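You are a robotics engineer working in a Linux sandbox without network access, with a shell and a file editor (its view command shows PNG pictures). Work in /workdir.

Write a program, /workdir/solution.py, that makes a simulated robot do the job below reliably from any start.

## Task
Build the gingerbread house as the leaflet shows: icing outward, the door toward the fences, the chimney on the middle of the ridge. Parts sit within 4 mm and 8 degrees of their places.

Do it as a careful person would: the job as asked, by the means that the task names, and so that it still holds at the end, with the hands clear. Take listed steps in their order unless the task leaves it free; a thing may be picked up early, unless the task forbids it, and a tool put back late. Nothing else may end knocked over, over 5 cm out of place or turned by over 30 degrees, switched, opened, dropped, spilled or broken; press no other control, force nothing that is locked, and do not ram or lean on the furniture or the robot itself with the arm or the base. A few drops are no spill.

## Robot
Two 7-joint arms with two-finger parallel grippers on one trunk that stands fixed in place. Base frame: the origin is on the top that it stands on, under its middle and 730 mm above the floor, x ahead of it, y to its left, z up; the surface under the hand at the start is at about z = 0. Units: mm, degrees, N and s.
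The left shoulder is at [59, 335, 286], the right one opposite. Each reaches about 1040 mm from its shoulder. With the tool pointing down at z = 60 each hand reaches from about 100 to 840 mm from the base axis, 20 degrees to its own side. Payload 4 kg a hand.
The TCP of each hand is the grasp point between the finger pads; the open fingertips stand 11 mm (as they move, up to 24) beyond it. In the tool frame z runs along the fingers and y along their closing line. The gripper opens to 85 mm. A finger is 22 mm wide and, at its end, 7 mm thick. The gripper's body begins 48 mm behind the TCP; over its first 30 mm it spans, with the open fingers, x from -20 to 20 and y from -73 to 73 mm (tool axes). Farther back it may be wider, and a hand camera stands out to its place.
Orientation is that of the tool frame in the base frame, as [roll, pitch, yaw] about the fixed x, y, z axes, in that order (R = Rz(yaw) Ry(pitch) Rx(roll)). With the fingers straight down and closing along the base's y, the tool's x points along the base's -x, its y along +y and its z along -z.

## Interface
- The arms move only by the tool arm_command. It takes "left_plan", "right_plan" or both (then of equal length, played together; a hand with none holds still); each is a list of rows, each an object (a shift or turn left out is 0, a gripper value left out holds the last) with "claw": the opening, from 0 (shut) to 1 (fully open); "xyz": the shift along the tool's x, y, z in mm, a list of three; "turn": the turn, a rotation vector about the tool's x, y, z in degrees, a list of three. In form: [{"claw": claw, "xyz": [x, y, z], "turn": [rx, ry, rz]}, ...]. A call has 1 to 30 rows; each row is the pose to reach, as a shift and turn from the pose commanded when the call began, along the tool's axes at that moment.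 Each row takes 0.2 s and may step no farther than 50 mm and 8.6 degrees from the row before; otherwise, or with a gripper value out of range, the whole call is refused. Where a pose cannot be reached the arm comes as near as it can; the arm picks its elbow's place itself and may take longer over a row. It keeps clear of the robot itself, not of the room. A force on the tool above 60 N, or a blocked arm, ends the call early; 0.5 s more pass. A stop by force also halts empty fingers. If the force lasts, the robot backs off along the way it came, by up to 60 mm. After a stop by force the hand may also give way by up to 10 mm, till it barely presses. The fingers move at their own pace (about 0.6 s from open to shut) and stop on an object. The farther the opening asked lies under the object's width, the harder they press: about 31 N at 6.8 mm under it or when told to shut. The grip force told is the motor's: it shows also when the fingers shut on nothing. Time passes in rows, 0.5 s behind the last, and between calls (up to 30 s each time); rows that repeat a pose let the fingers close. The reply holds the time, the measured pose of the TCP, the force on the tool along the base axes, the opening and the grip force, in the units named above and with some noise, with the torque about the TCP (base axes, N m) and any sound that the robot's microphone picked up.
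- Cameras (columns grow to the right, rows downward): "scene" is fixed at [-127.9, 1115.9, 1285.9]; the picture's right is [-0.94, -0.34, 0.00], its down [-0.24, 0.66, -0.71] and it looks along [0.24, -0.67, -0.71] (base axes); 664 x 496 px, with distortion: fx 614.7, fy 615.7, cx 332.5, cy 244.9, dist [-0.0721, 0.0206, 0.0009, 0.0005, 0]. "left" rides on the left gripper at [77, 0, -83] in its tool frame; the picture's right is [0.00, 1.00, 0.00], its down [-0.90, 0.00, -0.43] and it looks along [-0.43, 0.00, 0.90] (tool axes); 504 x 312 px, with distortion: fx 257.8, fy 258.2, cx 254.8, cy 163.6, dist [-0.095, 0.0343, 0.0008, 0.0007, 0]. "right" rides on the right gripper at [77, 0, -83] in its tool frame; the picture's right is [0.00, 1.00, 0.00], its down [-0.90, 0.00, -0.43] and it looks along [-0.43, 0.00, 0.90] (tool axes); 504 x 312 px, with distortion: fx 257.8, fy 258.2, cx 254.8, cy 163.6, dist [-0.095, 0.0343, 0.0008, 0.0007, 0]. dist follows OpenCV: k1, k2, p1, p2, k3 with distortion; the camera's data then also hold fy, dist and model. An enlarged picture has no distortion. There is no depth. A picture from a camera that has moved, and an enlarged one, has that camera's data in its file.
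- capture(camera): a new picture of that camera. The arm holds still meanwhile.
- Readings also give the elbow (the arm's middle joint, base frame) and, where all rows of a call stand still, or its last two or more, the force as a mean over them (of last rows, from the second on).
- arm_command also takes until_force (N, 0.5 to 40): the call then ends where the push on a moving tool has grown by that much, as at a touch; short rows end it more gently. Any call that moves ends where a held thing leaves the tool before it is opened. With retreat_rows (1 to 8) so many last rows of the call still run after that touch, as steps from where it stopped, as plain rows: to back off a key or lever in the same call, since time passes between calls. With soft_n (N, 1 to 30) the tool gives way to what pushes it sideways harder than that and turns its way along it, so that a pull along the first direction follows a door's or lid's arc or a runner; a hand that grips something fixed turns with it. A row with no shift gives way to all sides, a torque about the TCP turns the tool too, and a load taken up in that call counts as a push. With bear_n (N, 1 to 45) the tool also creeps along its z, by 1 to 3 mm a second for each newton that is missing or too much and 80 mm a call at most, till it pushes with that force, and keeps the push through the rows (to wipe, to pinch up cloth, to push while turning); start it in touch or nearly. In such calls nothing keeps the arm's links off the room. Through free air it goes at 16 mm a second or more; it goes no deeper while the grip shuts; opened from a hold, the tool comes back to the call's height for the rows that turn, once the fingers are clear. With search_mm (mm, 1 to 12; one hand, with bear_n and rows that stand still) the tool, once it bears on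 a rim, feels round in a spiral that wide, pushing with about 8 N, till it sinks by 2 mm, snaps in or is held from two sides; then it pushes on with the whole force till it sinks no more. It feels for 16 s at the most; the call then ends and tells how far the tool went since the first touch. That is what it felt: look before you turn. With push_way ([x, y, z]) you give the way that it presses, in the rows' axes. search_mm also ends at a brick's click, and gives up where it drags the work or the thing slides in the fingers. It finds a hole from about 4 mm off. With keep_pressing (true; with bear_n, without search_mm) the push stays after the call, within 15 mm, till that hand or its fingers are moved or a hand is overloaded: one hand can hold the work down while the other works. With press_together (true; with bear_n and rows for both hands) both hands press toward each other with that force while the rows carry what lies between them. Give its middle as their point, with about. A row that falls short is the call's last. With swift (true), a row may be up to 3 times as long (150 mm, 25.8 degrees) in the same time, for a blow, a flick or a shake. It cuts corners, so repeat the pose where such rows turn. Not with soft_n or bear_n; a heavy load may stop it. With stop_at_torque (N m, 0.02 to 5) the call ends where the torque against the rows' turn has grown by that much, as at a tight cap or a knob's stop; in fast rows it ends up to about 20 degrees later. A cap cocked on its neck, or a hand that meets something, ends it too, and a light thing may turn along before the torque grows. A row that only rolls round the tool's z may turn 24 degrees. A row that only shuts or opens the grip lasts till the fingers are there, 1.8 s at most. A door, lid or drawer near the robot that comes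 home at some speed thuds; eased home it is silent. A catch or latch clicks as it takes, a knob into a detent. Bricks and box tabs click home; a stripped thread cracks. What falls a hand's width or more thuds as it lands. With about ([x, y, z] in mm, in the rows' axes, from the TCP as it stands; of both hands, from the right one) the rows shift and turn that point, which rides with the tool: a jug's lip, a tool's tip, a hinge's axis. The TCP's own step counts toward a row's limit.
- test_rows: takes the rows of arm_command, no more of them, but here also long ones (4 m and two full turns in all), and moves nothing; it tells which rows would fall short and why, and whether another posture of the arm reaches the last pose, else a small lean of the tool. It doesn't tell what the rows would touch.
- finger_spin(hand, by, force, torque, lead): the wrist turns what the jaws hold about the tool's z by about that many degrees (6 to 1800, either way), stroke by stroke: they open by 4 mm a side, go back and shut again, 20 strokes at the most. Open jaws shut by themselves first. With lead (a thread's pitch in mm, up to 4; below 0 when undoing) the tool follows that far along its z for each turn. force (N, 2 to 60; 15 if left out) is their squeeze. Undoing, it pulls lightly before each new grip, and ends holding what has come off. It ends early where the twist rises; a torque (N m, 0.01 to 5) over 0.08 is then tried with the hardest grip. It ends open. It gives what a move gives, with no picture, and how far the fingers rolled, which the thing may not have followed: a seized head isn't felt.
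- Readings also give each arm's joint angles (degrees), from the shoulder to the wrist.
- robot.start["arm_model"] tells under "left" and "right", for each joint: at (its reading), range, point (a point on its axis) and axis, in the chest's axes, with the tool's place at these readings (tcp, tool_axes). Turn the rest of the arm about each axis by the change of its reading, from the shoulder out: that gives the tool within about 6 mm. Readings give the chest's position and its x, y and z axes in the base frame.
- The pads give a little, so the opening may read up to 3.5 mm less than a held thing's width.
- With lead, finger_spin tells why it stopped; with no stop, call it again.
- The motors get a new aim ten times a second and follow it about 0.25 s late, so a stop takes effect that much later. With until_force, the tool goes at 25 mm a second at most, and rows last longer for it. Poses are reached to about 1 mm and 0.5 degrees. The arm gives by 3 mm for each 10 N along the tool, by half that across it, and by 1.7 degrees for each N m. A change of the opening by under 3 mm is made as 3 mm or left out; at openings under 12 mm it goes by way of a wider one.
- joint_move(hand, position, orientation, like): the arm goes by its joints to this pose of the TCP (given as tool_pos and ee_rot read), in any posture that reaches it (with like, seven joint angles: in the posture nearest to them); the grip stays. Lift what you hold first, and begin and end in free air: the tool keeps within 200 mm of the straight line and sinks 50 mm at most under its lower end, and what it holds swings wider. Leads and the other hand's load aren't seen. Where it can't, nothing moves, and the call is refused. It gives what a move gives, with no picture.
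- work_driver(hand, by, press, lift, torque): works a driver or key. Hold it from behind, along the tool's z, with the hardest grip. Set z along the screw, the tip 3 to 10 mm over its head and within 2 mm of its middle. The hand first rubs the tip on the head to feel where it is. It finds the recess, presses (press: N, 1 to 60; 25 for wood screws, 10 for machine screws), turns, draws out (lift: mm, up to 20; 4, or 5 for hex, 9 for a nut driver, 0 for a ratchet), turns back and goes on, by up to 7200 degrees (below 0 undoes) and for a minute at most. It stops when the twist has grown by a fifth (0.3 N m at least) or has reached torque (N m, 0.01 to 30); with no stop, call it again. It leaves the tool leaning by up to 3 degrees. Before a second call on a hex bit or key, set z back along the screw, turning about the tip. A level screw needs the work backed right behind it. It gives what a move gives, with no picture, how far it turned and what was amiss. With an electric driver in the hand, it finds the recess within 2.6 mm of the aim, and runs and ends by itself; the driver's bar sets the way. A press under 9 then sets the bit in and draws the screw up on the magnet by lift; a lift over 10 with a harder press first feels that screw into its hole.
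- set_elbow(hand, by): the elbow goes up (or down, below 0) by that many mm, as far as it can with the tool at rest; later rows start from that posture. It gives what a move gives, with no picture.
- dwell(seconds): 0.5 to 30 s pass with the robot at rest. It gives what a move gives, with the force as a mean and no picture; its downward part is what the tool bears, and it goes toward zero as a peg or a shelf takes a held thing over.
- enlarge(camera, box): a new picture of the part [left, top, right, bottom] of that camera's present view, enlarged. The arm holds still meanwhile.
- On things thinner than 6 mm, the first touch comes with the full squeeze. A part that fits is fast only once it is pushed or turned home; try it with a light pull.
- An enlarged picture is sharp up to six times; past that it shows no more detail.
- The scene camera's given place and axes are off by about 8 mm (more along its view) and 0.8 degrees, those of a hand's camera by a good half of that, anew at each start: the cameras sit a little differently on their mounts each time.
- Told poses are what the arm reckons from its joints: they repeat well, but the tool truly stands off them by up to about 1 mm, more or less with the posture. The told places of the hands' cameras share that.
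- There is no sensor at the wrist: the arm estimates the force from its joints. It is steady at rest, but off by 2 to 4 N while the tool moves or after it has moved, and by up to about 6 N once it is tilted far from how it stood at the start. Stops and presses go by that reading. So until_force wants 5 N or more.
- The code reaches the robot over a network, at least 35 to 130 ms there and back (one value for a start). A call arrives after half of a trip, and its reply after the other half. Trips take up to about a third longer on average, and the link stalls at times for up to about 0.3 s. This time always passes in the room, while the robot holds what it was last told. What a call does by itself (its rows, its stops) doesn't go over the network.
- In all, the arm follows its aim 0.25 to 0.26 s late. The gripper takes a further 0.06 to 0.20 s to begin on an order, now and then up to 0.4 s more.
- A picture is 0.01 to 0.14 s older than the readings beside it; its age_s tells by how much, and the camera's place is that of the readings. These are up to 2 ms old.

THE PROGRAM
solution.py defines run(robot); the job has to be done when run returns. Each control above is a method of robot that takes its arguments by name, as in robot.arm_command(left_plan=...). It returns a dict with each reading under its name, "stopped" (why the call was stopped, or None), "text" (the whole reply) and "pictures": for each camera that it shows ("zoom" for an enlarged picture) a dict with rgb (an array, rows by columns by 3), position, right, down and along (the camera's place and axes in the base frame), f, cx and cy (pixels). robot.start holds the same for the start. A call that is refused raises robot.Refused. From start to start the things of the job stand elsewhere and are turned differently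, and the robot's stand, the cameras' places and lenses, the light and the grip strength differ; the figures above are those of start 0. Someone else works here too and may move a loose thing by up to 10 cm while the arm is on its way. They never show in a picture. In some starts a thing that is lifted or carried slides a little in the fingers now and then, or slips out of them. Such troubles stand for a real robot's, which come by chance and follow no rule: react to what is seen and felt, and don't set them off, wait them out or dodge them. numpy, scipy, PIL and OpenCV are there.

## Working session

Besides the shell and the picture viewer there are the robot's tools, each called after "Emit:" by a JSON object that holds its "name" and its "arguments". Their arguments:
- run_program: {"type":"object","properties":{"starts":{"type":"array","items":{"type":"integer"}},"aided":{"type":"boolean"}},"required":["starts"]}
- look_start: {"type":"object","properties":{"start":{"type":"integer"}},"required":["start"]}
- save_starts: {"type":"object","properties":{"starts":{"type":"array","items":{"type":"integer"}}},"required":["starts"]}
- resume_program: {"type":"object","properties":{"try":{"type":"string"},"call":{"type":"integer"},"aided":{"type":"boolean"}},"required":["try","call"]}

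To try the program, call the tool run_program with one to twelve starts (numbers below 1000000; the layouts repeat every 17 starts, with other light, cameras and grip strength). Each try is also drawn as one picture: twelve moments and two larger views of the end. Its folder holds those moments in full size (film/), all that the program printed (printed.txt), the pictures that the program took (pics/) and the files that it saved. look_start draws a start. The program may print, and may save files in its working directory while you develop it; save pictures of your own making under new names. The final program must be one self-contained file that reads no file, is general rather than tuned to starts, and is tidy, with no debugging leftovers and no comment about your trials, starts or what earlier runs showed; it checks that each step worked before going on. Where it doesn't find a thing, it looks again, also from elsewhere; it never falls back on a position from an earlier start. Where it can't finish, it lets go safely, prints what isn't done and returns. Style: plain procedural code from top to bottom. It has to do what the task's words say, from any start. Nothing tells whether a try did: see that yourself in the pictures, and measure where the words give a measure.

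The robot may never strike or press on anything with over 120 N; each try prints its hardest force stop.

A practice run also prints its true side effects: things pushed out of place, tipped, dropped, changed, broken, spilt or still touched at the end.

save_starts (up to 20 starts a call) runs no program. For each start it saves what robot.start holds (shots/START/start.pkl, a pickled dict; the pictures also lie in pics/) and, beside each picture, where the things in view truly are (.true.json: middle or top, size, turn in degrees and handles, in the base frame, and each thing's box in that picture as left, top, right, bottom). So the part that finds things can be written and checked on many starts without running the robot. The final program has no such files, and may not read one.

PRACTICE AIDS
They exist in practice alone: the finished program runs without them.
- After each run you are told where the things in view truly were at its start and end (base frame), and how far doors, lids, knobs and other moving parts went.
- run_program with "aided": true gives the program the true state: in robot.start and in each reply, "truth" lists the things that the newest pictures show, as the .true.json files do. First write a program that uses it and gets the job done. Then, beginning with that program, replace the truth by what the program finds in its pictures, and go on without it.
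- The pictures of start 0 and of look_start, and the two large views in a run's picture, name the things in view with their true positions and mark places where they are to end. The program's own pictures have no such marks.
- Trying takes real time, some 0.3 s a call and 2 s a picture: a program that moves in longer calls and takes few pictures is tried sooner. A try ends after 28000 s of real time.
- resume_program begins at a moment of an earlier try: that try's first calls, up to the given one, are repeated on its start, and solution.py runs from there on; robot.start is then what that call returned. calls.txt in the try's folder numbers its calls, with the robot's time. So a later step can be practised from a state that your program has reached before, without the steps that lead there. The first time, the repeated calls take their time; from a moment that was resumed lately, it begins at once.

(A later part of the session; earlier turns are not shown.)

```bash
cd /workdir/dev && wc -l *.py && cat a_head.py b_model.py
```

```text
    72 a_head.py
   194 b_model.py
    57 base.py
   339 c_see.py
    81 d_arm.py
    14 e1.py
    36 e2.py
    35 e3.py
   119 e4.py
    64 e5.py
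    61 e6.py
    27 e7.py
   193 e_move.py
   217 f_find.py
   457 g_build.py
    49 k.py
    85 mo.py
    83 mock.py
    15 mont.py
     2 show.py
   101 t.py
    21 thick.py
    31 vis.py
     8 x0.py
    21 x1.py
    16 x2.py
    27 x3.py
   112 z_log.py
  2537 total
"""Builds the gingerbread house.

Every piece has a small 3D model. The hand cameras are calibrated on the slotted base, the models are searched for
and fitted in their pictures, and each piece is picked, checked in the hand, set in its place and checked again.
Poses are 4 x 4 matrices in the robot's base frame; lengths are in mm and angles in degrees.
"""
from itertools import cycle, islice, product

import cv2
import numpy as np
from scipy.ndimage import gaussian_filter1d
from scipy.spatial.distance import cdist
from scipy.spatial.transform import Rotation

SIDE = {'left': 1, 'right': -1}
OTHER = {'left': 'right', 'right': 'left'}
UP = np.array([0., 0, 1])
BOARD = 12.
S = {}


class Hitch(Exception):
    """A step did not work out."""


# ---------------------------------------------------------------- poses

def shift(x=0., y=0., z=0.):
    T = np.eye(4)
    T[:3, 3] = x, y, z
    return T


def turn(x=0., y=0., z=0.):
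    T = np.eye(4)
    T[:3, :3] = cv2.Rodrigues(np.radians([x, y, z]))[0]
    return T


def inv(T):
    return np.linalg.inv(T)


def put(T, points):
    return np.asarray(points, float) @ T[:3, :3].T + T[:3, 3]


def unit(v):
    return v / np.maximum(np.linalg.norm(v, axis=-1, keepdims=True), 1e-9)


def step_of(d):
    return shift(*d[:3]) @ turn(*d[3:])


def apart(A, B):
    """The shift and turn that lead from A to B, in the axes of A."""
    D = inv(A) @ B
    return np.r_[D[:3, 3], Rotation.from_matrix(D[:3, :3]).as_rotvec(degrees=True)]


def between(A, B, s):
    return A @ step_of(apart(A, B) * s)


def along_way(T, way, distance):
    return shift(*way * distance) @ T


def angle(a, b):
    return np.degrees(np.arccos(np.clip(unit(a) @ unit(b), -1, 1)))


# ---------------------------------------------------------------- models

BROWN, WHITE, RED, GREEN, YELLOW, ICING, AROUND = range(7)
OUTLINE, STRIPE, PATCH = range(3)
FLAT = turn(z=-90) @ turn(y=-90)


def ring(r, u=0., v=0., n=16):
    a = np.arange(n) * 2 * np.pi / n
    return np.c_[u + r * np.cos(a), v + r * np.sin(a)]


def oblong(u0, u1, v0, v1):
    return np.array([(u0, v0), (u1, v0), (u1, v1), (u0, v1)], float)


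def mirrored(half):
    return np.array(half + [(-u, v) for u, v in half[::-1] if u], float)


def side_normals(outline):
    return unit(np.roll(outline, -1, 0) - outline) @ [[0, -1], [1, 0]]


def slab(outline, half, colour=BROWN, at=np.eye(4), rounded=1.):
    """An outline in (y, z), drawn out along x, with rounded edges. It is kept as a core that swells by `rounded`."""
    after = side_normals(outline)
    before = np.roll(after, 1, 0)
    core = outline - rounded * (before + after) / (1 + (before * after).sum(1, keepdims=True))
    return dict(core=core, half=half - rounded, rounded=rounded, colour=colour, at=at,
                box=np.array([np.r_[-half, outline.min(0)], np.r_[half, outline.max(0)]]))


def block(outline, z0, z1, colour=BROWN, rounded=1.):
    """An outline in (x, y), drawn out along z."""
    return slab(outline, (z1 - z0) / 2, colour, shift(z=(z0 + z1) / 2) @ FLAT, rounded)


def outline_gap(outline, p):
    """Signed distance of 2D points from an outline, below 0 inside."""
    e = np.roll(outline, -1, 0) - outline
    w = p[:, None] - outline
    off = w - e * np.clip((w * e).sum(-1) / (e * e).sum(-1), 0, 1)[..., None]
    side = e[:, 0] * w[..., 1] - e[:, 1] * w[..., 0]
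    above, next_above = w[..., 1] >= 0, w[..., 1] >= e[:, 1]
    winding = (above & ~next_above & (side > 0)).sum(1) - (~above & next_above & (side < 0)).sum(1)
    return np.sqrt((off * off).sum(-1).min(1)) * np.where(winding, -1, 1)


def slab_gap(s, p):
    a, b = outline_gap(s['core'], p[:, 1:]), np.abs(p[:, 0]) - s['half']
    return np.hypot(np.maximum(a, 0), np.maximum(b, 0)) + np.minimum(np.maximum(a, b), 0) - s['rounded']


def along(line, pitch, closed=False):
    """Points and tangents along a 2D line."""
    line = np.array(line, float)
    for a, b in zip(line, np.roll(line, -1, 0) if closed else line[1:]):
        n = max(1, round(np.linalg.norm(b - a) / pitch))
        for i in range(n):
            yield a + (b - a) * (i + .5) / n, unit(b - a)


def spots(outline, pitch, low, high):
    """A grid of 2D points whose distance from the outline lies between low and high."""
    mid, reach = (outline.max(0) + outline.min(0)) / 2, np.ptp(outline, axis=0) / 2 + max(high, 0)
    u, v = (m + pitch * np.arange(-(r // pitch), r // pitch + 1) for m, r in zip(mid, reach))
    p = np.stack(np.meshgrid(u, v), -1).reshape(-1, 2)
    d = outline_gap(outline, p)
    return p[(d > low) & (d < high)]


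def model(slabs, stripes=(), patches=(), faces=(), same=(), pitch=3.):
    """A piece: its slabs, and the icing stripes and coloured patches that each of its iced faces carries.

    A face looks along its own -x. Edges are rows of point, tangent, two face normals, type, colour and size;
    marks are rows of point, normal and colour. same lists the turns that leave the piece looking alike.
    """
    edges, marks, skin = [], [], []
    front = np.array([-1., 0, 0])

    def edge(T, p, t, n1, n2, kind, colour, size):
        R = T[:3, :3]
        edges.append(np.r_[put(T, p), R @ t, R @ n1, R @ n2, kind, colour, size])

    def mark(T, x, points, normal, colour):
        marks.extend(np.r_[put(T, np.r_[x, p]), T[:3, :3] @ normal, colour] for p in points)

    for s in slabs:
        T, o, h, r = s['at'], s['core'], s['half'], s['rounded']
        out = np.c_[np.zeros(len(o)), side_normals(o)]
        for face in (front, -front):
            x = face[0] * h
            for p, t in along(o, pitch, True):
                edge(T, np.r_[x, p], np.r_[0, t], face, np.array([0, t[1], -t[0]]), OUTLINE, s['colour'], r)
            mark(T, face[0] * (h + r), spots(o, np.ptp(o, axis=0).min() / 7 + 1.5, -1e3, r / 2 - 1.5), face, s['colour'])
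            for corner, normal in zip(o, unit(out + face) if r > 2 else []):
                mark(T, x + r * normal[0], [corner + r * normal[1:]], normal, s['colour'])
            skin.extend(np.r_[put(T, np.r_[x, p]), r] for p in [*o, *(p for p, _ in along(o, 14, True) if r < 2)])
        for corner, n1, n2 in zip(o, np.roll(out, 1, 0), out):
            for p, _ in along([(-h, 0), (h, 0)], pitch):
                edge(T, np.r_[p[0], corner], front, n1, n2, OUTLINE, s['colour'], r)
        for p, t in along(o, 8, True):
            for q, _ in along([(-h, 0), (h, 0)], 8):
                mark(T, q[0], [p + r * np.array([t[1], -t[0]])], np.array([0, t[1], -t[0]]), s['colour'])
    plain = np.array(marks)
    marks = []
    for T in faces:
        for line in stripes:
            for p, t in along(line, pitch):
                edge(T, np.r_[-.7, p], np.r_[0, t], front, front, STRIPE, WHITE, 0)
            mark(T, -.7, [p for p, _ in along(line, 2 * pitch)], front, ICING)
        for o, colour, height in patches:
            for p, t in along(o, pitch, True):
                edge(T, np.r_[-height, p], np.r_[0, t], front, np.array([0, t[1], -t[0]]), PATCH, colour, 0)
            mark(T, -height, spots(o, np.ptp(o, axis=0).min() / 5, -1e3, -1.5), front, colour)
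        local = put(inv(T), plain[:, :3])
        bare = np.abs(local[:, 0]) > .1
        drawn = [p for line in stripes for p, _ in along(line, 1)]
        near = np.linalg.norm(local[:, None, 1:] - drawn, axis=-1).min(1) if drawn else np.full(len(local), 9.)
        for o, _, _ in patches:
            near = np.minimum(near, outline_gap(o, local[:, 1:]))
        plain = plain[bare | (near > 3.5)]
    marks = np.array([*plain, *marks])
    free = np.min([slab_gap(s, put(inv(s['at']), marks[:, :3] + marks[:, 3:6] * .5)) for s in slabs], 0) > 0
    skin = np.array(skin)
    mid = ((skin[:, :3] + skin[:, 3:]).max(0) + (skin[:, :3] - skin[:, 3:]).min(0)) / 2
    return dict(slabs=slabs, edges=np.array(edges), marks=marks[free], skin=skin, mid=mid,
                radius=(np.linalg.norm(skin[:, :3] - mid, axis=1) + skin[:, 3]).max(), same=[np.eye(4), *same])


def window(u, v, size):
    h = size / 2
    frame = oblong(u - h, u + h, v - h, v + h)
    return [[*frame, frame[0]], [(u - h, v), (u + h, v)], [(u, v - h), (u, v + h)]]


def base_model():
    m = model([block(oblong(-107.5, 107.5, -130, 130), -22, 0, WHITE, 0)], pitch=7.)
    holes = [np.array([(-18.9, -60.9), (-11.1, -60.9), (-11.1, -60.4), (81.1, -60.4), (81.1, -60.9), (88.9, -60.9),
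                       (88.9, 60.9), (81.1, 60.9), (81.1, 60.4), (-11.1, 60.4), (-11.1, 60.9), (-18.9, 60.9)]),
             oblong(-11.1, 81.1, -52.6, 52.6)[::-1], ring(5.4, -53, 40)]
    for side in (1, -1):
        holes += [oblong(-53.9, -46.1, 98 * side - 9.9, 98 * side + 9.9),
                  oblong(-90.9, -83.1, 55 * side - 35.9, 55 * side + 35.9)]
    rims = [np.r_[p, 0, t, 0, 0, 0, 1, -t[1], t[0], 0, PATCH, WHITE, 0] for o in holes for p, t in along(o, 3.5, True)
            if len(o) != 12 or abs(abs(p[1]) - 60.65) > .01]
    border = [np.r_[p, 0, t, 0, 0, 0, 1, t[1], -t[0], 0, PATCH, WHITE, 0]
              for p, t in along(m['slabs'][0]['core'], 7, True)]
    m['edges'] = np.array(rims + border)
    slots = [np.r_[e[:3] + 3.9 * e[9:12], 0, 0, 1, AROUND] for e in rims[::4]]
    top = [np.r_[e[:3] - 9 * e[9:12], 0, 0, 1, WHITE] for e in rims[::6] + border[::2]]
    m['marks'] = np.array(top + slots + [np.r_[e[:3] + 9 * e[9:12], 0, 0, 1, AROUND] for e in border[::2]])
    return m


def make_models():
    face, back = shift(x=-3.5), turn(z=180)
    gable = slab(mirrored([(60, 0), (60, 45.7), (84.4, 72), (77.6, 77.4), (70.5, 68.8), (0, 128)]), 3.5)
    zigzag = [(u + 9.17 * i, v - (u + 9.17 * i) * .839) for i in range(6) for u, v in ((2.6, 120.5), (5.2, 116.7))]
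    trim = [zigzag, [(-u, v) for u, v in zigzag]]
    arch = [(17.5, 15), *ring(17.5, 0, 52, 12)[:7], (-17.5, 15)]
    door = np.array([(-15, 15), (15, 15), *ring(15, 0, 52, 12)[:7]])
    lattice = [[(max(-59.5, k - 40), s * (max(-59.5, k - 40) - k)), (min(59.5, k + 40), s * (min(59.5, k + 40) - k))]
               for k in range(-78, 79, 26) for s in (1, -1)]
    fir = mirrored([(9, 0), (9, 18), (26, 18), (14.5, 38), (21.3, 38), (10.2, 56), (16, 56), (0, 82.5)])
    boughs = mirrored([(22, 20), (12, 39), (17.5, 39), (8, 57), (13, 57), (0, 80)])
    posts = [[(u, 16), (u, 36)] for u in range(-28, 29, 14)] + [[(-31, 28), (31, 28)]]
    notched = np.array([(-16, 0), (-13, 0), (0, 10.8), (13, 0), (16, 0), (16, 43), (-16, 43)])
    lamp = model([block(ring(4.75), 0, 62, RED), block(ring(8.6), 59, 76, YELLOW, 8.3)],
                 same=[turn(z=a) for a in range(30, 360, 30)], pitch=1.5)
    lamp['marks'][lamp['marks'][:, 6] == RED, 6] = ICING
    height = lamp['edges'][:, 2]
    between_rings = np.abs(height % 8.86 - 4.1) < 1.5
    lamp['edges'] = lamp['edges'][between_rings | (height < 3) | (height > 62)]
    return {
        'base': base_model(),
        'door gable': model([gable], trim + [arch] + window(39, 48, 20) + window(-39, 48, 20),
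                            [(door, RED, 2), (ring(6, 0, 98, 12), RED, 1)], [face]),
        'window gable': model([gable], trim + window(0, 50, 32), [(ring(6, 0, 98, 12), GREEN, 1)], [face]),
        'wall': model([slab(oblong(-45, 45, 0, 73), 3.5)], window(20, 40, 24) + window(-20, 40, 24), [], [face]),
        'roof': model([block(oblong(-45.5, 45.5, -65, 65), 0, 7), block(ring(10.7), 1, 25, RED, 4.5)],
                      lattice, [], [shift(z=7) @ turn(y=90)], [back], 4.),
        'chimney': model([slab(notched, 13), block(oblong(-14.5, 14.5, -17.5, 17.5), 43, 47, WHITE)], same=[back], pitch=2.),
        'fir': model([slab(fir, 3.5)], [], [(boughs, GREEN, .3)], [face, back @ face], [back]),
        'lamp': lamp,
        'fence': model([slab(oblong(-35, 35, 0, 40), 3.5)], posts, [], [face, back @ face], [back]),
    }


MODELS = make_models()
FOOT = {'door gable': 60, 'window gable': 60, 'wall': 45, 'fence': 35, 'fir': 9, 'lamp': 3}
```

```bash
cd /workdir/dev && cat d_arm.py e_move.py
```

```text
# ---------------------------------------------------------------- the arms

UPPER, FORE, HAND = 421., 314., 310.
LIMITS = np.array([[-165, -40, -165, 15, -165, -110, -164], [165, 100, 165, 140, 165, 110, 164]])
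PARKS = [(0, -10, 0, 85, 0, 75), (0, -15, 0, 75, 0, 40)]


def shoulder(hand):
    return np.array([60., 330. * SIDE[hand], 286.])


def tool(hand):
    T = shift(*S['reading'][hand + '_tool_pos'])
    T[:3, :3] = Rotation.from_euler('xyz', S['reading'][hand + '_ee_rot'], degrees=True).as_matrix()
    return T


def joints_for(hand, T):
    """Joint angles that reach a pose with the elbow up, or None."""
    m = SIDE[hand]
    w = T[:3, 3] - HAND * T[:3, 2] - shoulder(hand)
    d = np.linalg.norm(w)
    if not 200 < d < UPPER + FORE:
        return None
    swing = np.degrees(np.arctan2(w[1], w[0]))
    lift = np.degrees(np.arccos(w[2] / d) - np.arccos((UPPER ** 2 + d * d - FORE ** 2) / (2 * UPPER * d)))
    bend = np.degrees(np.arccos((d * d - UPPER ** 2 - FORE ** 2) / (2 * UPPER * FORE)))
    W = (turn(z=swing) @ turn(y=lift + bend))[:3, :3].T @ T[:3, :3] * [-1, -1, 1]
    a, b, c = np.degrees([np.arctan2(W[1, 2], W[0, 2]), np.arccos(np.clip(W[2, 2], -1, 1)), np.arctan2(W[2, 1], -W[2, 0])])
    if abs(a) > 110:
        a, b, c = a - 180 * np.sign(a), -b, c - 180 * np.sign(c)
    q = np.array([-m * swing, lift, 0, bend, m * a, b, m * c])
    return q if np.all((q > LIMITS[0]) & (q < LIMITS[1])) and abs(b) > 10 else None


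def pose_of(hand, q):
    """The tool's pose and the elbow's place for given joint angles."""
    m = SIDE[hand]
    elbow = shift(*shoulder(hand)) @ turn(z=-m * q[0]) @ turn(y=q[1]) @ shift(z=UPPER)
    wrist = elbow @ turn(z=m * q[2]) @ turn(y=q[3]) @ shift(z=FORE)
    return wrist @ turn(z=m * q[4]) @ turn(y=q[5]) @ turn(z=m * q[6] + 180) @ shift(z=HAND), elbow[:3, 3]


def fingertip(opening):
    return 24 - 13 * (opening / 85) ** 2.2


def hand_balls(opening):
    """Balls (x, y, z, radius) that fill the gripper, in its own frame."""
    tip, h = fingertip(opening), opening / 2
    finger = [(x, h + 3.7, tip - z, 3.7) for x in (-7.5, 0, 7.5) for z in (3.7, 10, 17, 24, 31, 38)]
    finger += [(x, h + 9, tip - z, 5) for x in (-5, 5) for z in (28, 38)]
    finger += [(0, h + 11, tip - 53, 13), (0, 30 + .6 * h, tip - 70, 14), (0, 46 + .28 * h, tip - 92, 15),
               (0, 8 + .45 * h, -55, 15), (0, 16, -76, 22)]
    body = [(0, 0, -115, 42), (0, 0, -160, 46), (0, 0, -205, 48), (0, 0, -255, 48), (0, 0, -HAND, 55),
            (81, 0, -106, 22), (55, 0, -122, 18), (-45, 0, -107, 20)]
    return np.array(finger + [(x, -y, z, r) for x, y, z, r in finger] + body)


def moved_balls(T, balls):
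    return np.c_[put(T, balls[:, :3]), balls[:, 3]]


def rod(a, b, radius, n):
    return np.c_[np.linspace(a, b, n), np.full(n, radius)]


def link_balls(hand, T, elbow):
    return np.vstack([rod(shoulder(hand), elbow, 58, 9)[3:], rod(elbow, put(T, [0, 0, -HAND]), 52, 7)[1:-1]])


def arm_balls(hand):
    T, r = tool(hand), S['reading']
    return np.vstack([moved_balls(T, hand_balls(r[hand + '_opening'])), link_balls(hand, T, np.array(r[hand + '_elbow']))])


STAND = np.vstack([rod(shoulder(hand) * [1, 1, 0], shoulder(hand) * [1, 1, .55], 48, 9) for hand in SIDE]
                  + [rod(shoulder(hand) * [1, 1, .7], shoulder(hand), 60, 3) for hand in SIDE]
                  + [rod([60, -10, 20], [60, -10, 100], 62, 3), rod([30, -10, 140], [-130, -10, 950], 45, 16)])



# ---------------------------------------------------------------- room to move

def standing(but=None):
    """The solids of the base, the racks and the pieces whose places are known."""
    return S['fixed'] + [s for p in S['pieces'] if p['T'] is not None and p is not but for s in solids_of(p['kind'], p['T'])]


def room_gap(balls):
    """How far balls stay from the table, the board and the bounds of the work space around the base."""
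    x, y, _ = put(inv(S['base']), balls[:, :3]).T
    z = balls[:, 2]
    board = np.max([np.abs(x - 25) - 150, np.abs(y) - 400, z - BOARD], 0)
    sides = np.minimum(np.interp(x, [-60, 0, 180], [610, 530, 485]) - y, y + 620)
    leaflet = np.maximum((160 + .72 * z - x) / 1.232, np.maximum(z - 330, np.abs(y - 70) - 250))
    behind = np.maximum(205 - x, z - 120)
    return np.min([z - 130 * S['unseen'], board, sides, leaflet, behind, 430 - x], 0) - balls[:, 3]


def ball_gap(balls, others):
    return (cdist(balls[:, :3], others[:, :3]) - others[:, 3]).min(1) - balls[:, 3]


def solid_gap(balls, solids):
    gap = np.full(len(balls), 50.)
    for s, T in solids:
        p = (balls[:, :3] - T[:3, 3]) @ T[:3, :3]
        near = np.flatnonzero(np.maximum(s['box'][0] - p, p - s['box'][1]).max(1) - balls[:, 3] < gap)
        if len(near):
            gap[near] = np.minimum(gap[near], slab_gap(s, p[near]) - balls[near, 3])
    return gap


def arm_at(hand, q, riding):
    T, elbow = pose_of(hand, q)
    return np.vstack([moved_balls(T, riding), link_balls(hand, T, elbow)])


def gaps(hand, postures, riding, solids, robot=STAND):
    """The least room that an arm has in each posture, with balls riding on its tool."""
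    balls = np.vstack([arm_at(hand, q, riding) for q in postures])
    gap = np.min([room_gap(balls), solid_gap(balls, solids), ball_gap(balls, robot)], 0)
    return gap.reshape(len(postures), -1).min(1)


def postures_along(hand, poses):
    """Postures along the straight lines through some poses, or None where the arm cannot follow them."""
    postures = [joints_for(hand, poses[0])]
    for A, B in zip(poses, poses[1:]):
        d = apart(A, B)
        postures += [joints_for(hand, A @ step_of(d * s)) for s in np.linspace(0, 1, int(np.abs(d).max() / 12) + 2)[1:]]
    if all(q is not None for q in postures) and np.abs(np.diff(postures, axis=0)).max(initial=0) < 25:
        return postures


def room_along(hand, poses, riding, solids, robot=STAND):
    postures = postures_along(hand, poses)
    return gaps(hand, postures, riding, solids, robot).min() if postures else -99.


def stand_off(hand, T, way, riding, solids):
    """The nearest pose along a way from T in which the arm has room all round, or None."""
    for distance in range(24, 190, 12):
        q = joints_for(hand, along_way(T, way, distance))
        if q is None:
            return None
        if gaps(hand, [q], riding, solids)[0] > 18:
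            return along_way(T, way, distance)


def loaded(opening, kind, in_hand):
    return np.vstack([hand_balls(opening), moved_balls(in_hand, MODELS[kind]['skin'])])


def riding_on(hand):
    piece, opening = S['held'].get(hand), S['reading'][hand + '_opening']
    return loaded(opening, piece['kind'], piece['in hand']) if piece else hand_balls(opening)


def rest_of_robot(hand):
    """Balls for the stand, the other arm with its load, and the room which that arm is about to need."""
    other = OTHER[hand]
    return np.vstack([STAND, arm_balls(other), moved_balls(tool(other), riding_on(other)), *S['claimed'][other]])


def route(hand, T):
    """Postures that lead to a pose with room to spare, rising no higher than needed, or None."""
    start, end = np.array(S['reading'][hand + '_joint angles']), joints_for(hand, T)
    if end is None:
        return None
    scene = riding_on(hand), standing(S['held'].get(hand)), rest_of_robot(hand)
    first, last = gaps(hand, [start, end], *scene)
    if last < 2:
        return None
    detours = np.random.default_rng(1).normal(0, [20, 12, 0, 15, 30, 25, 30], (40, 7))
    for height, detour in [(h, None) for h in (0, *range(120, 540, 40))] + list(zip(cycle((240, 320, 400)), detours)):
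        stops = [joints_for(hand, shift(z=height - P[2, 3]) @ P) if P[2, 3] < height - 15 else q
                 for P, q in ((tool(hand), start), (T, end))]
        if any(q is None for q in stops):
            continue
        if detour is not None:
            stops.insert(1, np.clip(np.mean(stops, 0) + detour, *LIMITS))
        stops = [start, *(q for q in stops if q is not start and q is not end), end]
        path = np.vstack([np.linspace(a, b, int(np.abs(b - a).max() / 2.5) + 2) for a, b in zip(stops, stops[1:])])
        need = np.minimum(*(min(gap / 2, gap - 3) + np.abs(path - q).max(1) / 2 for gap, q in ((first, start), (last, end))))
        if all((gaps(hand, path[i::4], *scene) > np.minimum(need[i::4], 25)).all() for i in range(min(4, len(path)))):
            return [q for a, b in zip(stops, stops[1:]) for q in np.linspace(a, b, int(np.abs(b - a).max() / 100) + 2)[1:]]


# ---------------------------------------------------------------- moving

def act(control, **arguments):
    """Calls a control, takes in the readings, and sees that nothing has left the fingers. Tells why it stopped."""
    try:
        reading = S['reading'] = getattr(S['robot'], control)(**arguments)
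    except S['robot'].Refused as refusal:
        raise Hitch(str(refusal))
    for hand, piece in list(S['held'].items()):
        piece['T'] = tool(hand) @ piece['in hand']
        slack = reading[hand + '_grasp_force'] < 1 and reading[hand + '_opening'] < piece['opening'] - .2
        if slack or 'left the tool' in (reading['stopped'] or ''):
            del S['held'][hand]
            piece['last seen'], piece['T'], S['aim'] = piece['T'], None, {h: tool(h) for h in SIDE}
            raise Hitch('it slipped out of the fingers')
    return reading['stopped']


def jaws(hand, opening):
    if S['jaws'][hand] != min(opening, 85):
        S['jaws'][hand] = min(opening, 85)
        act('arm_command', **{hand + '_plan': [{'claw': S['jaws'][hand] / 85}] * 2})


def glide(hand, T, pace=12., feel=False):
    """Goes straight to a pose, in rows of `pace` mm; with feel it stops at a touch. Tells whether it got there."""
    start = S['aim'][hand]
    d = apart(start, T)
    length = np.linalg.norm(d[:3])
    n = min(int(max(length / pace, np.linalg.norm(d[3:]) / 4)) + 1, 30)
    rows = [{'xyz': list(d[:3] * s), 'turn': list(d[3:] * s)} for s in np.linspace(0, 1, n + 1)[1:]]
    stopped = act('arm_command', **{hand + '_plan': rows}, **({'until_force': 7} if feel else {}))
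    if not stopped:
        S['aim'][hand] = T
    elif "on the row's line" in stopped and length > 1:
        S['aim'][hand] = between(start, T, np.clip(apart(start, tool(hand))[:3] @ d[:3] / length ** 2, 0, 1))
    else:
        S['aim'][hand] = tool(hand)
    return not stopped


def follow(hand, stops):
    for q in stops:
        T = pose_of(hand, q)[0]
        stopped = act('joint_move', hand=hand, position=list(T[:3, 3]), like=list(q),
                      orientation=list(Rotation.from_matrix(T[:3, :3]).as_euler('xyz', degrees=True)))
        S['aim'][hand] = T
        if stopped or np.abs(apart(T, tool(hand))).max() > 5:
            S['aim'][hand] = tool(hand)
            raise Hitch('the arm was stopped on its way')


def park(hand, posture=PARKS[0]):
    """Takes a hand up and out of the other one's way, the other one first where that is in its way."""
    S['claimed'][OTHER[hand]] = []
    for mover in (hand, OTHER[hand], hand):
        T = pose_of(mover, [*posture, np.clip(S['reading'][mover + '_joint angles'][6], -150, 150)])[0]
        stops = [] if np.abs(apart(T, tool(mover))).max() < 15 else route(mover, T)
        if stops is not None:
            follow(mover, stops)
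            if mover == hand:
                return
    raise Hitch('no way to clear the %s hand' % hand)


def travel(hand, T):
    stops = route(hand, T)
    for posture in PARKS:
        if not stops and OTHER[hand] not in S['held']:
            park(OTHER[hand], posture)
            stops = route(hand, T)
    if not stops:
        raise Hitch('no free way for the %s hand' % hand)
    follow(hand, stops)


def claim(hand, poses, riding):
    """Keeps the other arm out of the room that this one needs at these poses."""
    room = np.vstack([arm_at(hand, joints_for(hand, T), riding) for T in poses])
    for posture in PARKS:
        if ball_gap(room, arm_balls(OTHER[hand])).min() < 30:
            park(OTHER[hand], posture)
    S['claimed'][hand] = [room]
```

```bash
cd /workdir/dev && cat f_find.py
```

```text
# ---------------------------------------------------------------- looking

def robot_balls():
    return np.vstack([STAND, *map(arm_balls, SIDE)])


def eye_of(hand, T):
    return T @ S['eye'][hand] @ step_of(S['mount'][hand])


def snap(hand, point=None, radius=0.):
    """A view from a hand's camera: the whole picture, or what lies within radius of a point, enlarged."""
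    if point is not None:
        lens, p = S['robot'].start['pictures'][hand], put(inv(eye_of(hand, tool(hand))), point)
        slant, size = p[:2] / max(p[2], 20), np.array(lens['rgb'].shape[1::-1])
        bend = np.polyval([lens['dist'][1], lens['dist'][0], 1], min(slant @ slant, 1.5))
        half = np.minimum(max(radius * lens['f'] / max(p[2], 20), 42), size / 2)
        mid = np.clip(slant * bend * lens['f'] + [lens['cx'], lens['cy']], half, size - half)
        if half[0] < size[0] * .4:
            box = np.r_[mid - half, mid + half].round().astype(int).tolist()
            return make_view(S['robot'].enlarge(camera=hand, box=box)['pictures']['zoom'], hand, robot_balls())
    return make_view(S['robot'].capture(camera=hand)['pictures'][hand], hand, robot_balls())


def go_look(hand, point, merit, reaches=(260, 330), rolls=range(0, 360, 45)):
    """Takes a hand's camera to the free place around a point that has the most merit for the least travel."""
    now, mount, options = np.array(S['reading'][hand + '_joint angles']), turn(x=-12) @ inv(S['eye'][hand]), []
    for reach, rise, around in product(reaches, (25, 40, 55, 70, 84), range(0, 360, 20)):
        sight = shift(*point) @ turn(z=around) @ turn(y=90 + rise) @ shift(z=-reach)
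        poses = [sight @ turn(z=roll) @ mount for roll in rolls]
        poses = [(T, q) for T in poses for q in [joints_for(hand, T)] if q is not None]
        if poses:
            worth = merit(sight[:3, 3])
            options += [(np.abs(q - now).max() / 250 - worth, T, q) for T, q in poses]
    scene = riding_on(hand), standing(), rest_of_robot(hand)
    free = (T for _, T, q in sorted(options, key=lambda o: o[0]) if gaps(hand, [q], *scene)[0] > 30)
    for T in islice(free, 25):
        stops = route(hand, T)
        if stops:
            return follow(hand, stops)
    raise Hitch('no free place to look from')


def look_along(hand, point, around, rise, reach, rolls=range(0, 360, 45)):
    """Looks at a point as nearly as can be in the given direction."""
    way = (turn(z=around) @ turn(y=90 + rise))[:3, 2]
    go_look(hand, point, lambda eye: -angle(point - eye, way) / 10, [reach], rolls)


def insight(kind, T, eye, solids, balls):
    """How much a view from eye would tell about each of a piece's shifts and turns."""
    m = MODELS[kind]
    E, local, across = (a[::2] for a in facing_edges(kind, put(inv(T), eye)))
    lifted = local + np.where(E[:, 12:13] == OUTLINE, across * .8, E[:, 6:9] * .5)
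    seen = ~hidden(put(T, lifted), {'camera': shift(*eye), 'balls': balls}, solids_of(kind, T) + solids)
    J = np.c_[across, np.cross(local - m['mid'], across) / m['radius']][seen]
    return J.T @ J * min(1, 250 / np.linalg.norm(eye - T[:3, 3]))


def look_at(hand, kind, T, solids, eyes=(), balls=None):
    """Goes where a piece shows best, given the places that it is already seen from."""
    balls = np.vstack([STAND, arm_balls(OTHER[hand])]) if balls is None else balls
    solids = [(s, at) for s, at in solids if np.linalg.norm(at[:3, 3] - T[:3, 3]) < 260]
    known = np.eye(6) + sum(insight(kind, T, eye, solids, balls) for eye in eyes)
    go_look(hand, middle(kind, T), lambda eye: np.linalg.slogdet(known + insight(kind, T, eye, solids, balls))[1] / 4)


def middle(kind, T):
    return put(T, MODELS[kind]['mid'])


def close_up(hand, kind, T):
    return snap(hand, middle(kind, T), MODELS[kind]['radius'] + 30)


def anchored(view, solids):
    """Corrects a view's camera so that the base shows just where it is taken to be."""
    seen = fit('base', S['base'], [view], solids[1:], (1.2, 1.2, 1.2, .2, .2, .2), (4, 2.5, 1.5), view['camera'])[0]
    view['camera'] = S['base'] @ inv(seen) @ view['camera']
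    return view


def best_fit(kind, starts, views, solids, slack, about=None):
    """Fits from one start after another until a fit is good. Gives the best pose and how sure it is, from 0 to 1."""
    best = starts[0], 0.
    for T in starts:
        T, share, count = fit(kind, T, views, solids, slack, about=about)
        sure = share * soft(count, 5, 25) * soft(looks_right(kind, T, views, solids), 0, .5)
        if sure > best[1] + .03:
            best = T, sure
        if best[1] > .75:
            break
    return best


# ---------------------------------------------------------------- finding

def find_base():
    """Finds the base in the first pictures, or else from higher up and farther out."""
    views = [make_view(S['robot'].start['pictures'][hand], hand, robot_balls()) for hand in SIDE]
    for move in (shift(-90, 0, 80), shift(-50, 0, 80), shift(x=180), None):
        for _, T in sweep('base', resting('base', np.eye(4), BOARD, range(0, 360, 4)), views, [], (150, 600, -225, 225), 4):
            fits = [fit('base', T, [v], [], (15, 15, 10, 1, 1, 5), (14, 8, 5, 3, 2, 1.5)) for v in views]
            T, share, count = max(fits, key=lambda f: f[1] * min(f[2], 200))
            if share > .8 and count > 100:
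                return shift(*T[:2, 3], BOARD + 22) @ turn(z=np.degrees(np.arctan2(T[1, 0], T[0, 0])))
        if move is not None:
            for hand in SIDE:
                glide(hand, move @ S['aim'][hand], 30)
            views = [snap(hand) for hand in SIDE]
    raise Hitch('the base is nowhere to be seen')


def calibrate_camera(hand):
    """Looks at the base from several sides. Gives the base as this hand sees it."""
    views = []
    for sides in (((0, 55), (60, 84), (100, 55), (180, 70), (260, 70)), ((220, 55), (140, 70), (40, 55))):
        for around, rise in sides:
            look_along(hand, S['base'][:3, 3], around * SIDE[hand], rise, 300, [90])
            views.append(snap(hand))
        white_balance(hand, views, S['base'])
        base, share = calibrate(hand, views, S['base'])
        if share > .6:
            return base
    raise Hitch('the %s camera does not show the base well enough' % hand)


def survey(hand, turned=0):
    """Views of a hand's half of the work space."""
    side, views = SIDE[hand], []
    for spots, around, rise in (([(-90, 190), (-90, 350)], 180, 84), ([(75, 265)], 15, 55)):
        points = [put(S['base'], [x, y * side, -10]) for x, y in spots]
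        look_along(hand, np.mean(points, 0), (around + turned) * side, rise, 340)
        views += [snap(hand)] + [snap(hand, p, 130) for p in points]
    return views


def rack_under(kind, T):
    s = block(oblong(-10, 10, -FOOT[kind] - 7, FOOT[kind] + 7), 0, 14, WHITE, 0)
    return [(s, T @ s['at'])]


def laid_out(kind):
    """The poses in which a piece may be waiting."""
    if kind == 'roof':
        return resting(kind, np.eye(4), BOARD - 4, range(0, 180, 5))
    if kind == 'chimney':
        return resting(kind, np.eye(4), BOARD, range(0, 180, 15)) + resting(kind, turn(x=90), 2, range(0, 360, 10))
    return resting(kind, np.eye(4), BOARD, [apart(np.eye(4), S['base'])[5]])


def likely(kind, rests, views, region, count):
    """The likeliest poses of a piece in some views, each with a rating, the best first."""
    solids, found = standing(), []
    for score, T in sweep(kind, rests, views, solids, region, count + 4):
        racked = kind in FOOT and T[2, 2] > .99
        near = solids + (rack_under(kind, T) if racked else [])
        T, share, _ = fit(kind, T, views, near, (8, 8, .5, .5, .5, 3) if racked else (8, 8, 6, 8, 8, 8))
        found.append((10 * score * share * looks_right(kind, T, views, near), T))
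    return sorted(found, key=lambda f: -f[0])


def work_space():
    x, y = S['base'][:2, 3]
    return x - 250, x + 175, y - 450, y + 450


def take_stock(views):
    """Gives each piece the pose that the views suggest; of two alike, the one on its own side."""
    for kind in ('roof', 'wall', 'door gable', 'window gable', 'fir', 'lamp', 'fence', 'chimney'):
        pieces = [p for p in S['pieces'] if p['kind'] == kind]
        found = [T for rating, T in likely(kind, laid_out(kind), views, work_space(), len(pieces)) if rating > .5]
        for piece, T in zip(pieces, sorted(found[:len(pieces)], key=lambda T: -T[1, 3])):
            piece['T'] = T
            S['fixed'] += rack_under(kind, T) if kind in FOOT else []


def nearer_hand(point):
    return 'left' if point[1] > 0 else 'right'


def confirm(piece, T):
    """Looks closely whether a piece is at a pose. If so, sets its pose and gives the views."""
    kind, solids, views = piece['kind'], standing(piece), []
    hand = nearer_hand(middle(kind, T))
    park(OTHER[hand])
    jaws(hand, 85)
    for _ in range(1 if kind in FOOT and T[2, 2] > .99 else 2):
        look_at(hand, kind, T, solids, [v['camera'][:3, 3] for v in views])
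        views.append(close_up(hand, kind, T))
        starts = [shift(*d) @ T for d in ((0, 0, 0), (6, 0, 0), (-6, 0, 0), (0, 6, 0), (0, -6, 0))]
        T, sure = best_fit(kind, starts, views, solids, (6, 6, 4, 6, 6, 6))
        if sure < .4:
            return None
    piece['T'] = T
    return views


def locate(piece):
    """Makes sure where a piece is, and searches for it if it is not there. Gives close views of it."""
    kind = piece['kind']
    views = piece['T'] is not None and confirm(piece, piece['T'])
    if views:
        return views
    if piece['T'] is not None:
        piece['last seen'], piece['T'] = piece['T'], None
    first = nearer_hand(piece['last seen'][:3, 3])
    for hand, turned in ((first, 0), (OTHER[first], 0), (first, 70), (OTHER[first], 70)):
        park(OTHER[hand])
        jaws(hand, 85)
        for rating, T in likely(kind, laid_out(kind), survey(hand, turned), work_space(), 1)[:3]:
            views = rating > .15 and confirm(piece, T)
            if views:
                return views
    raise Hitch('it is nowhere to be seen')
```

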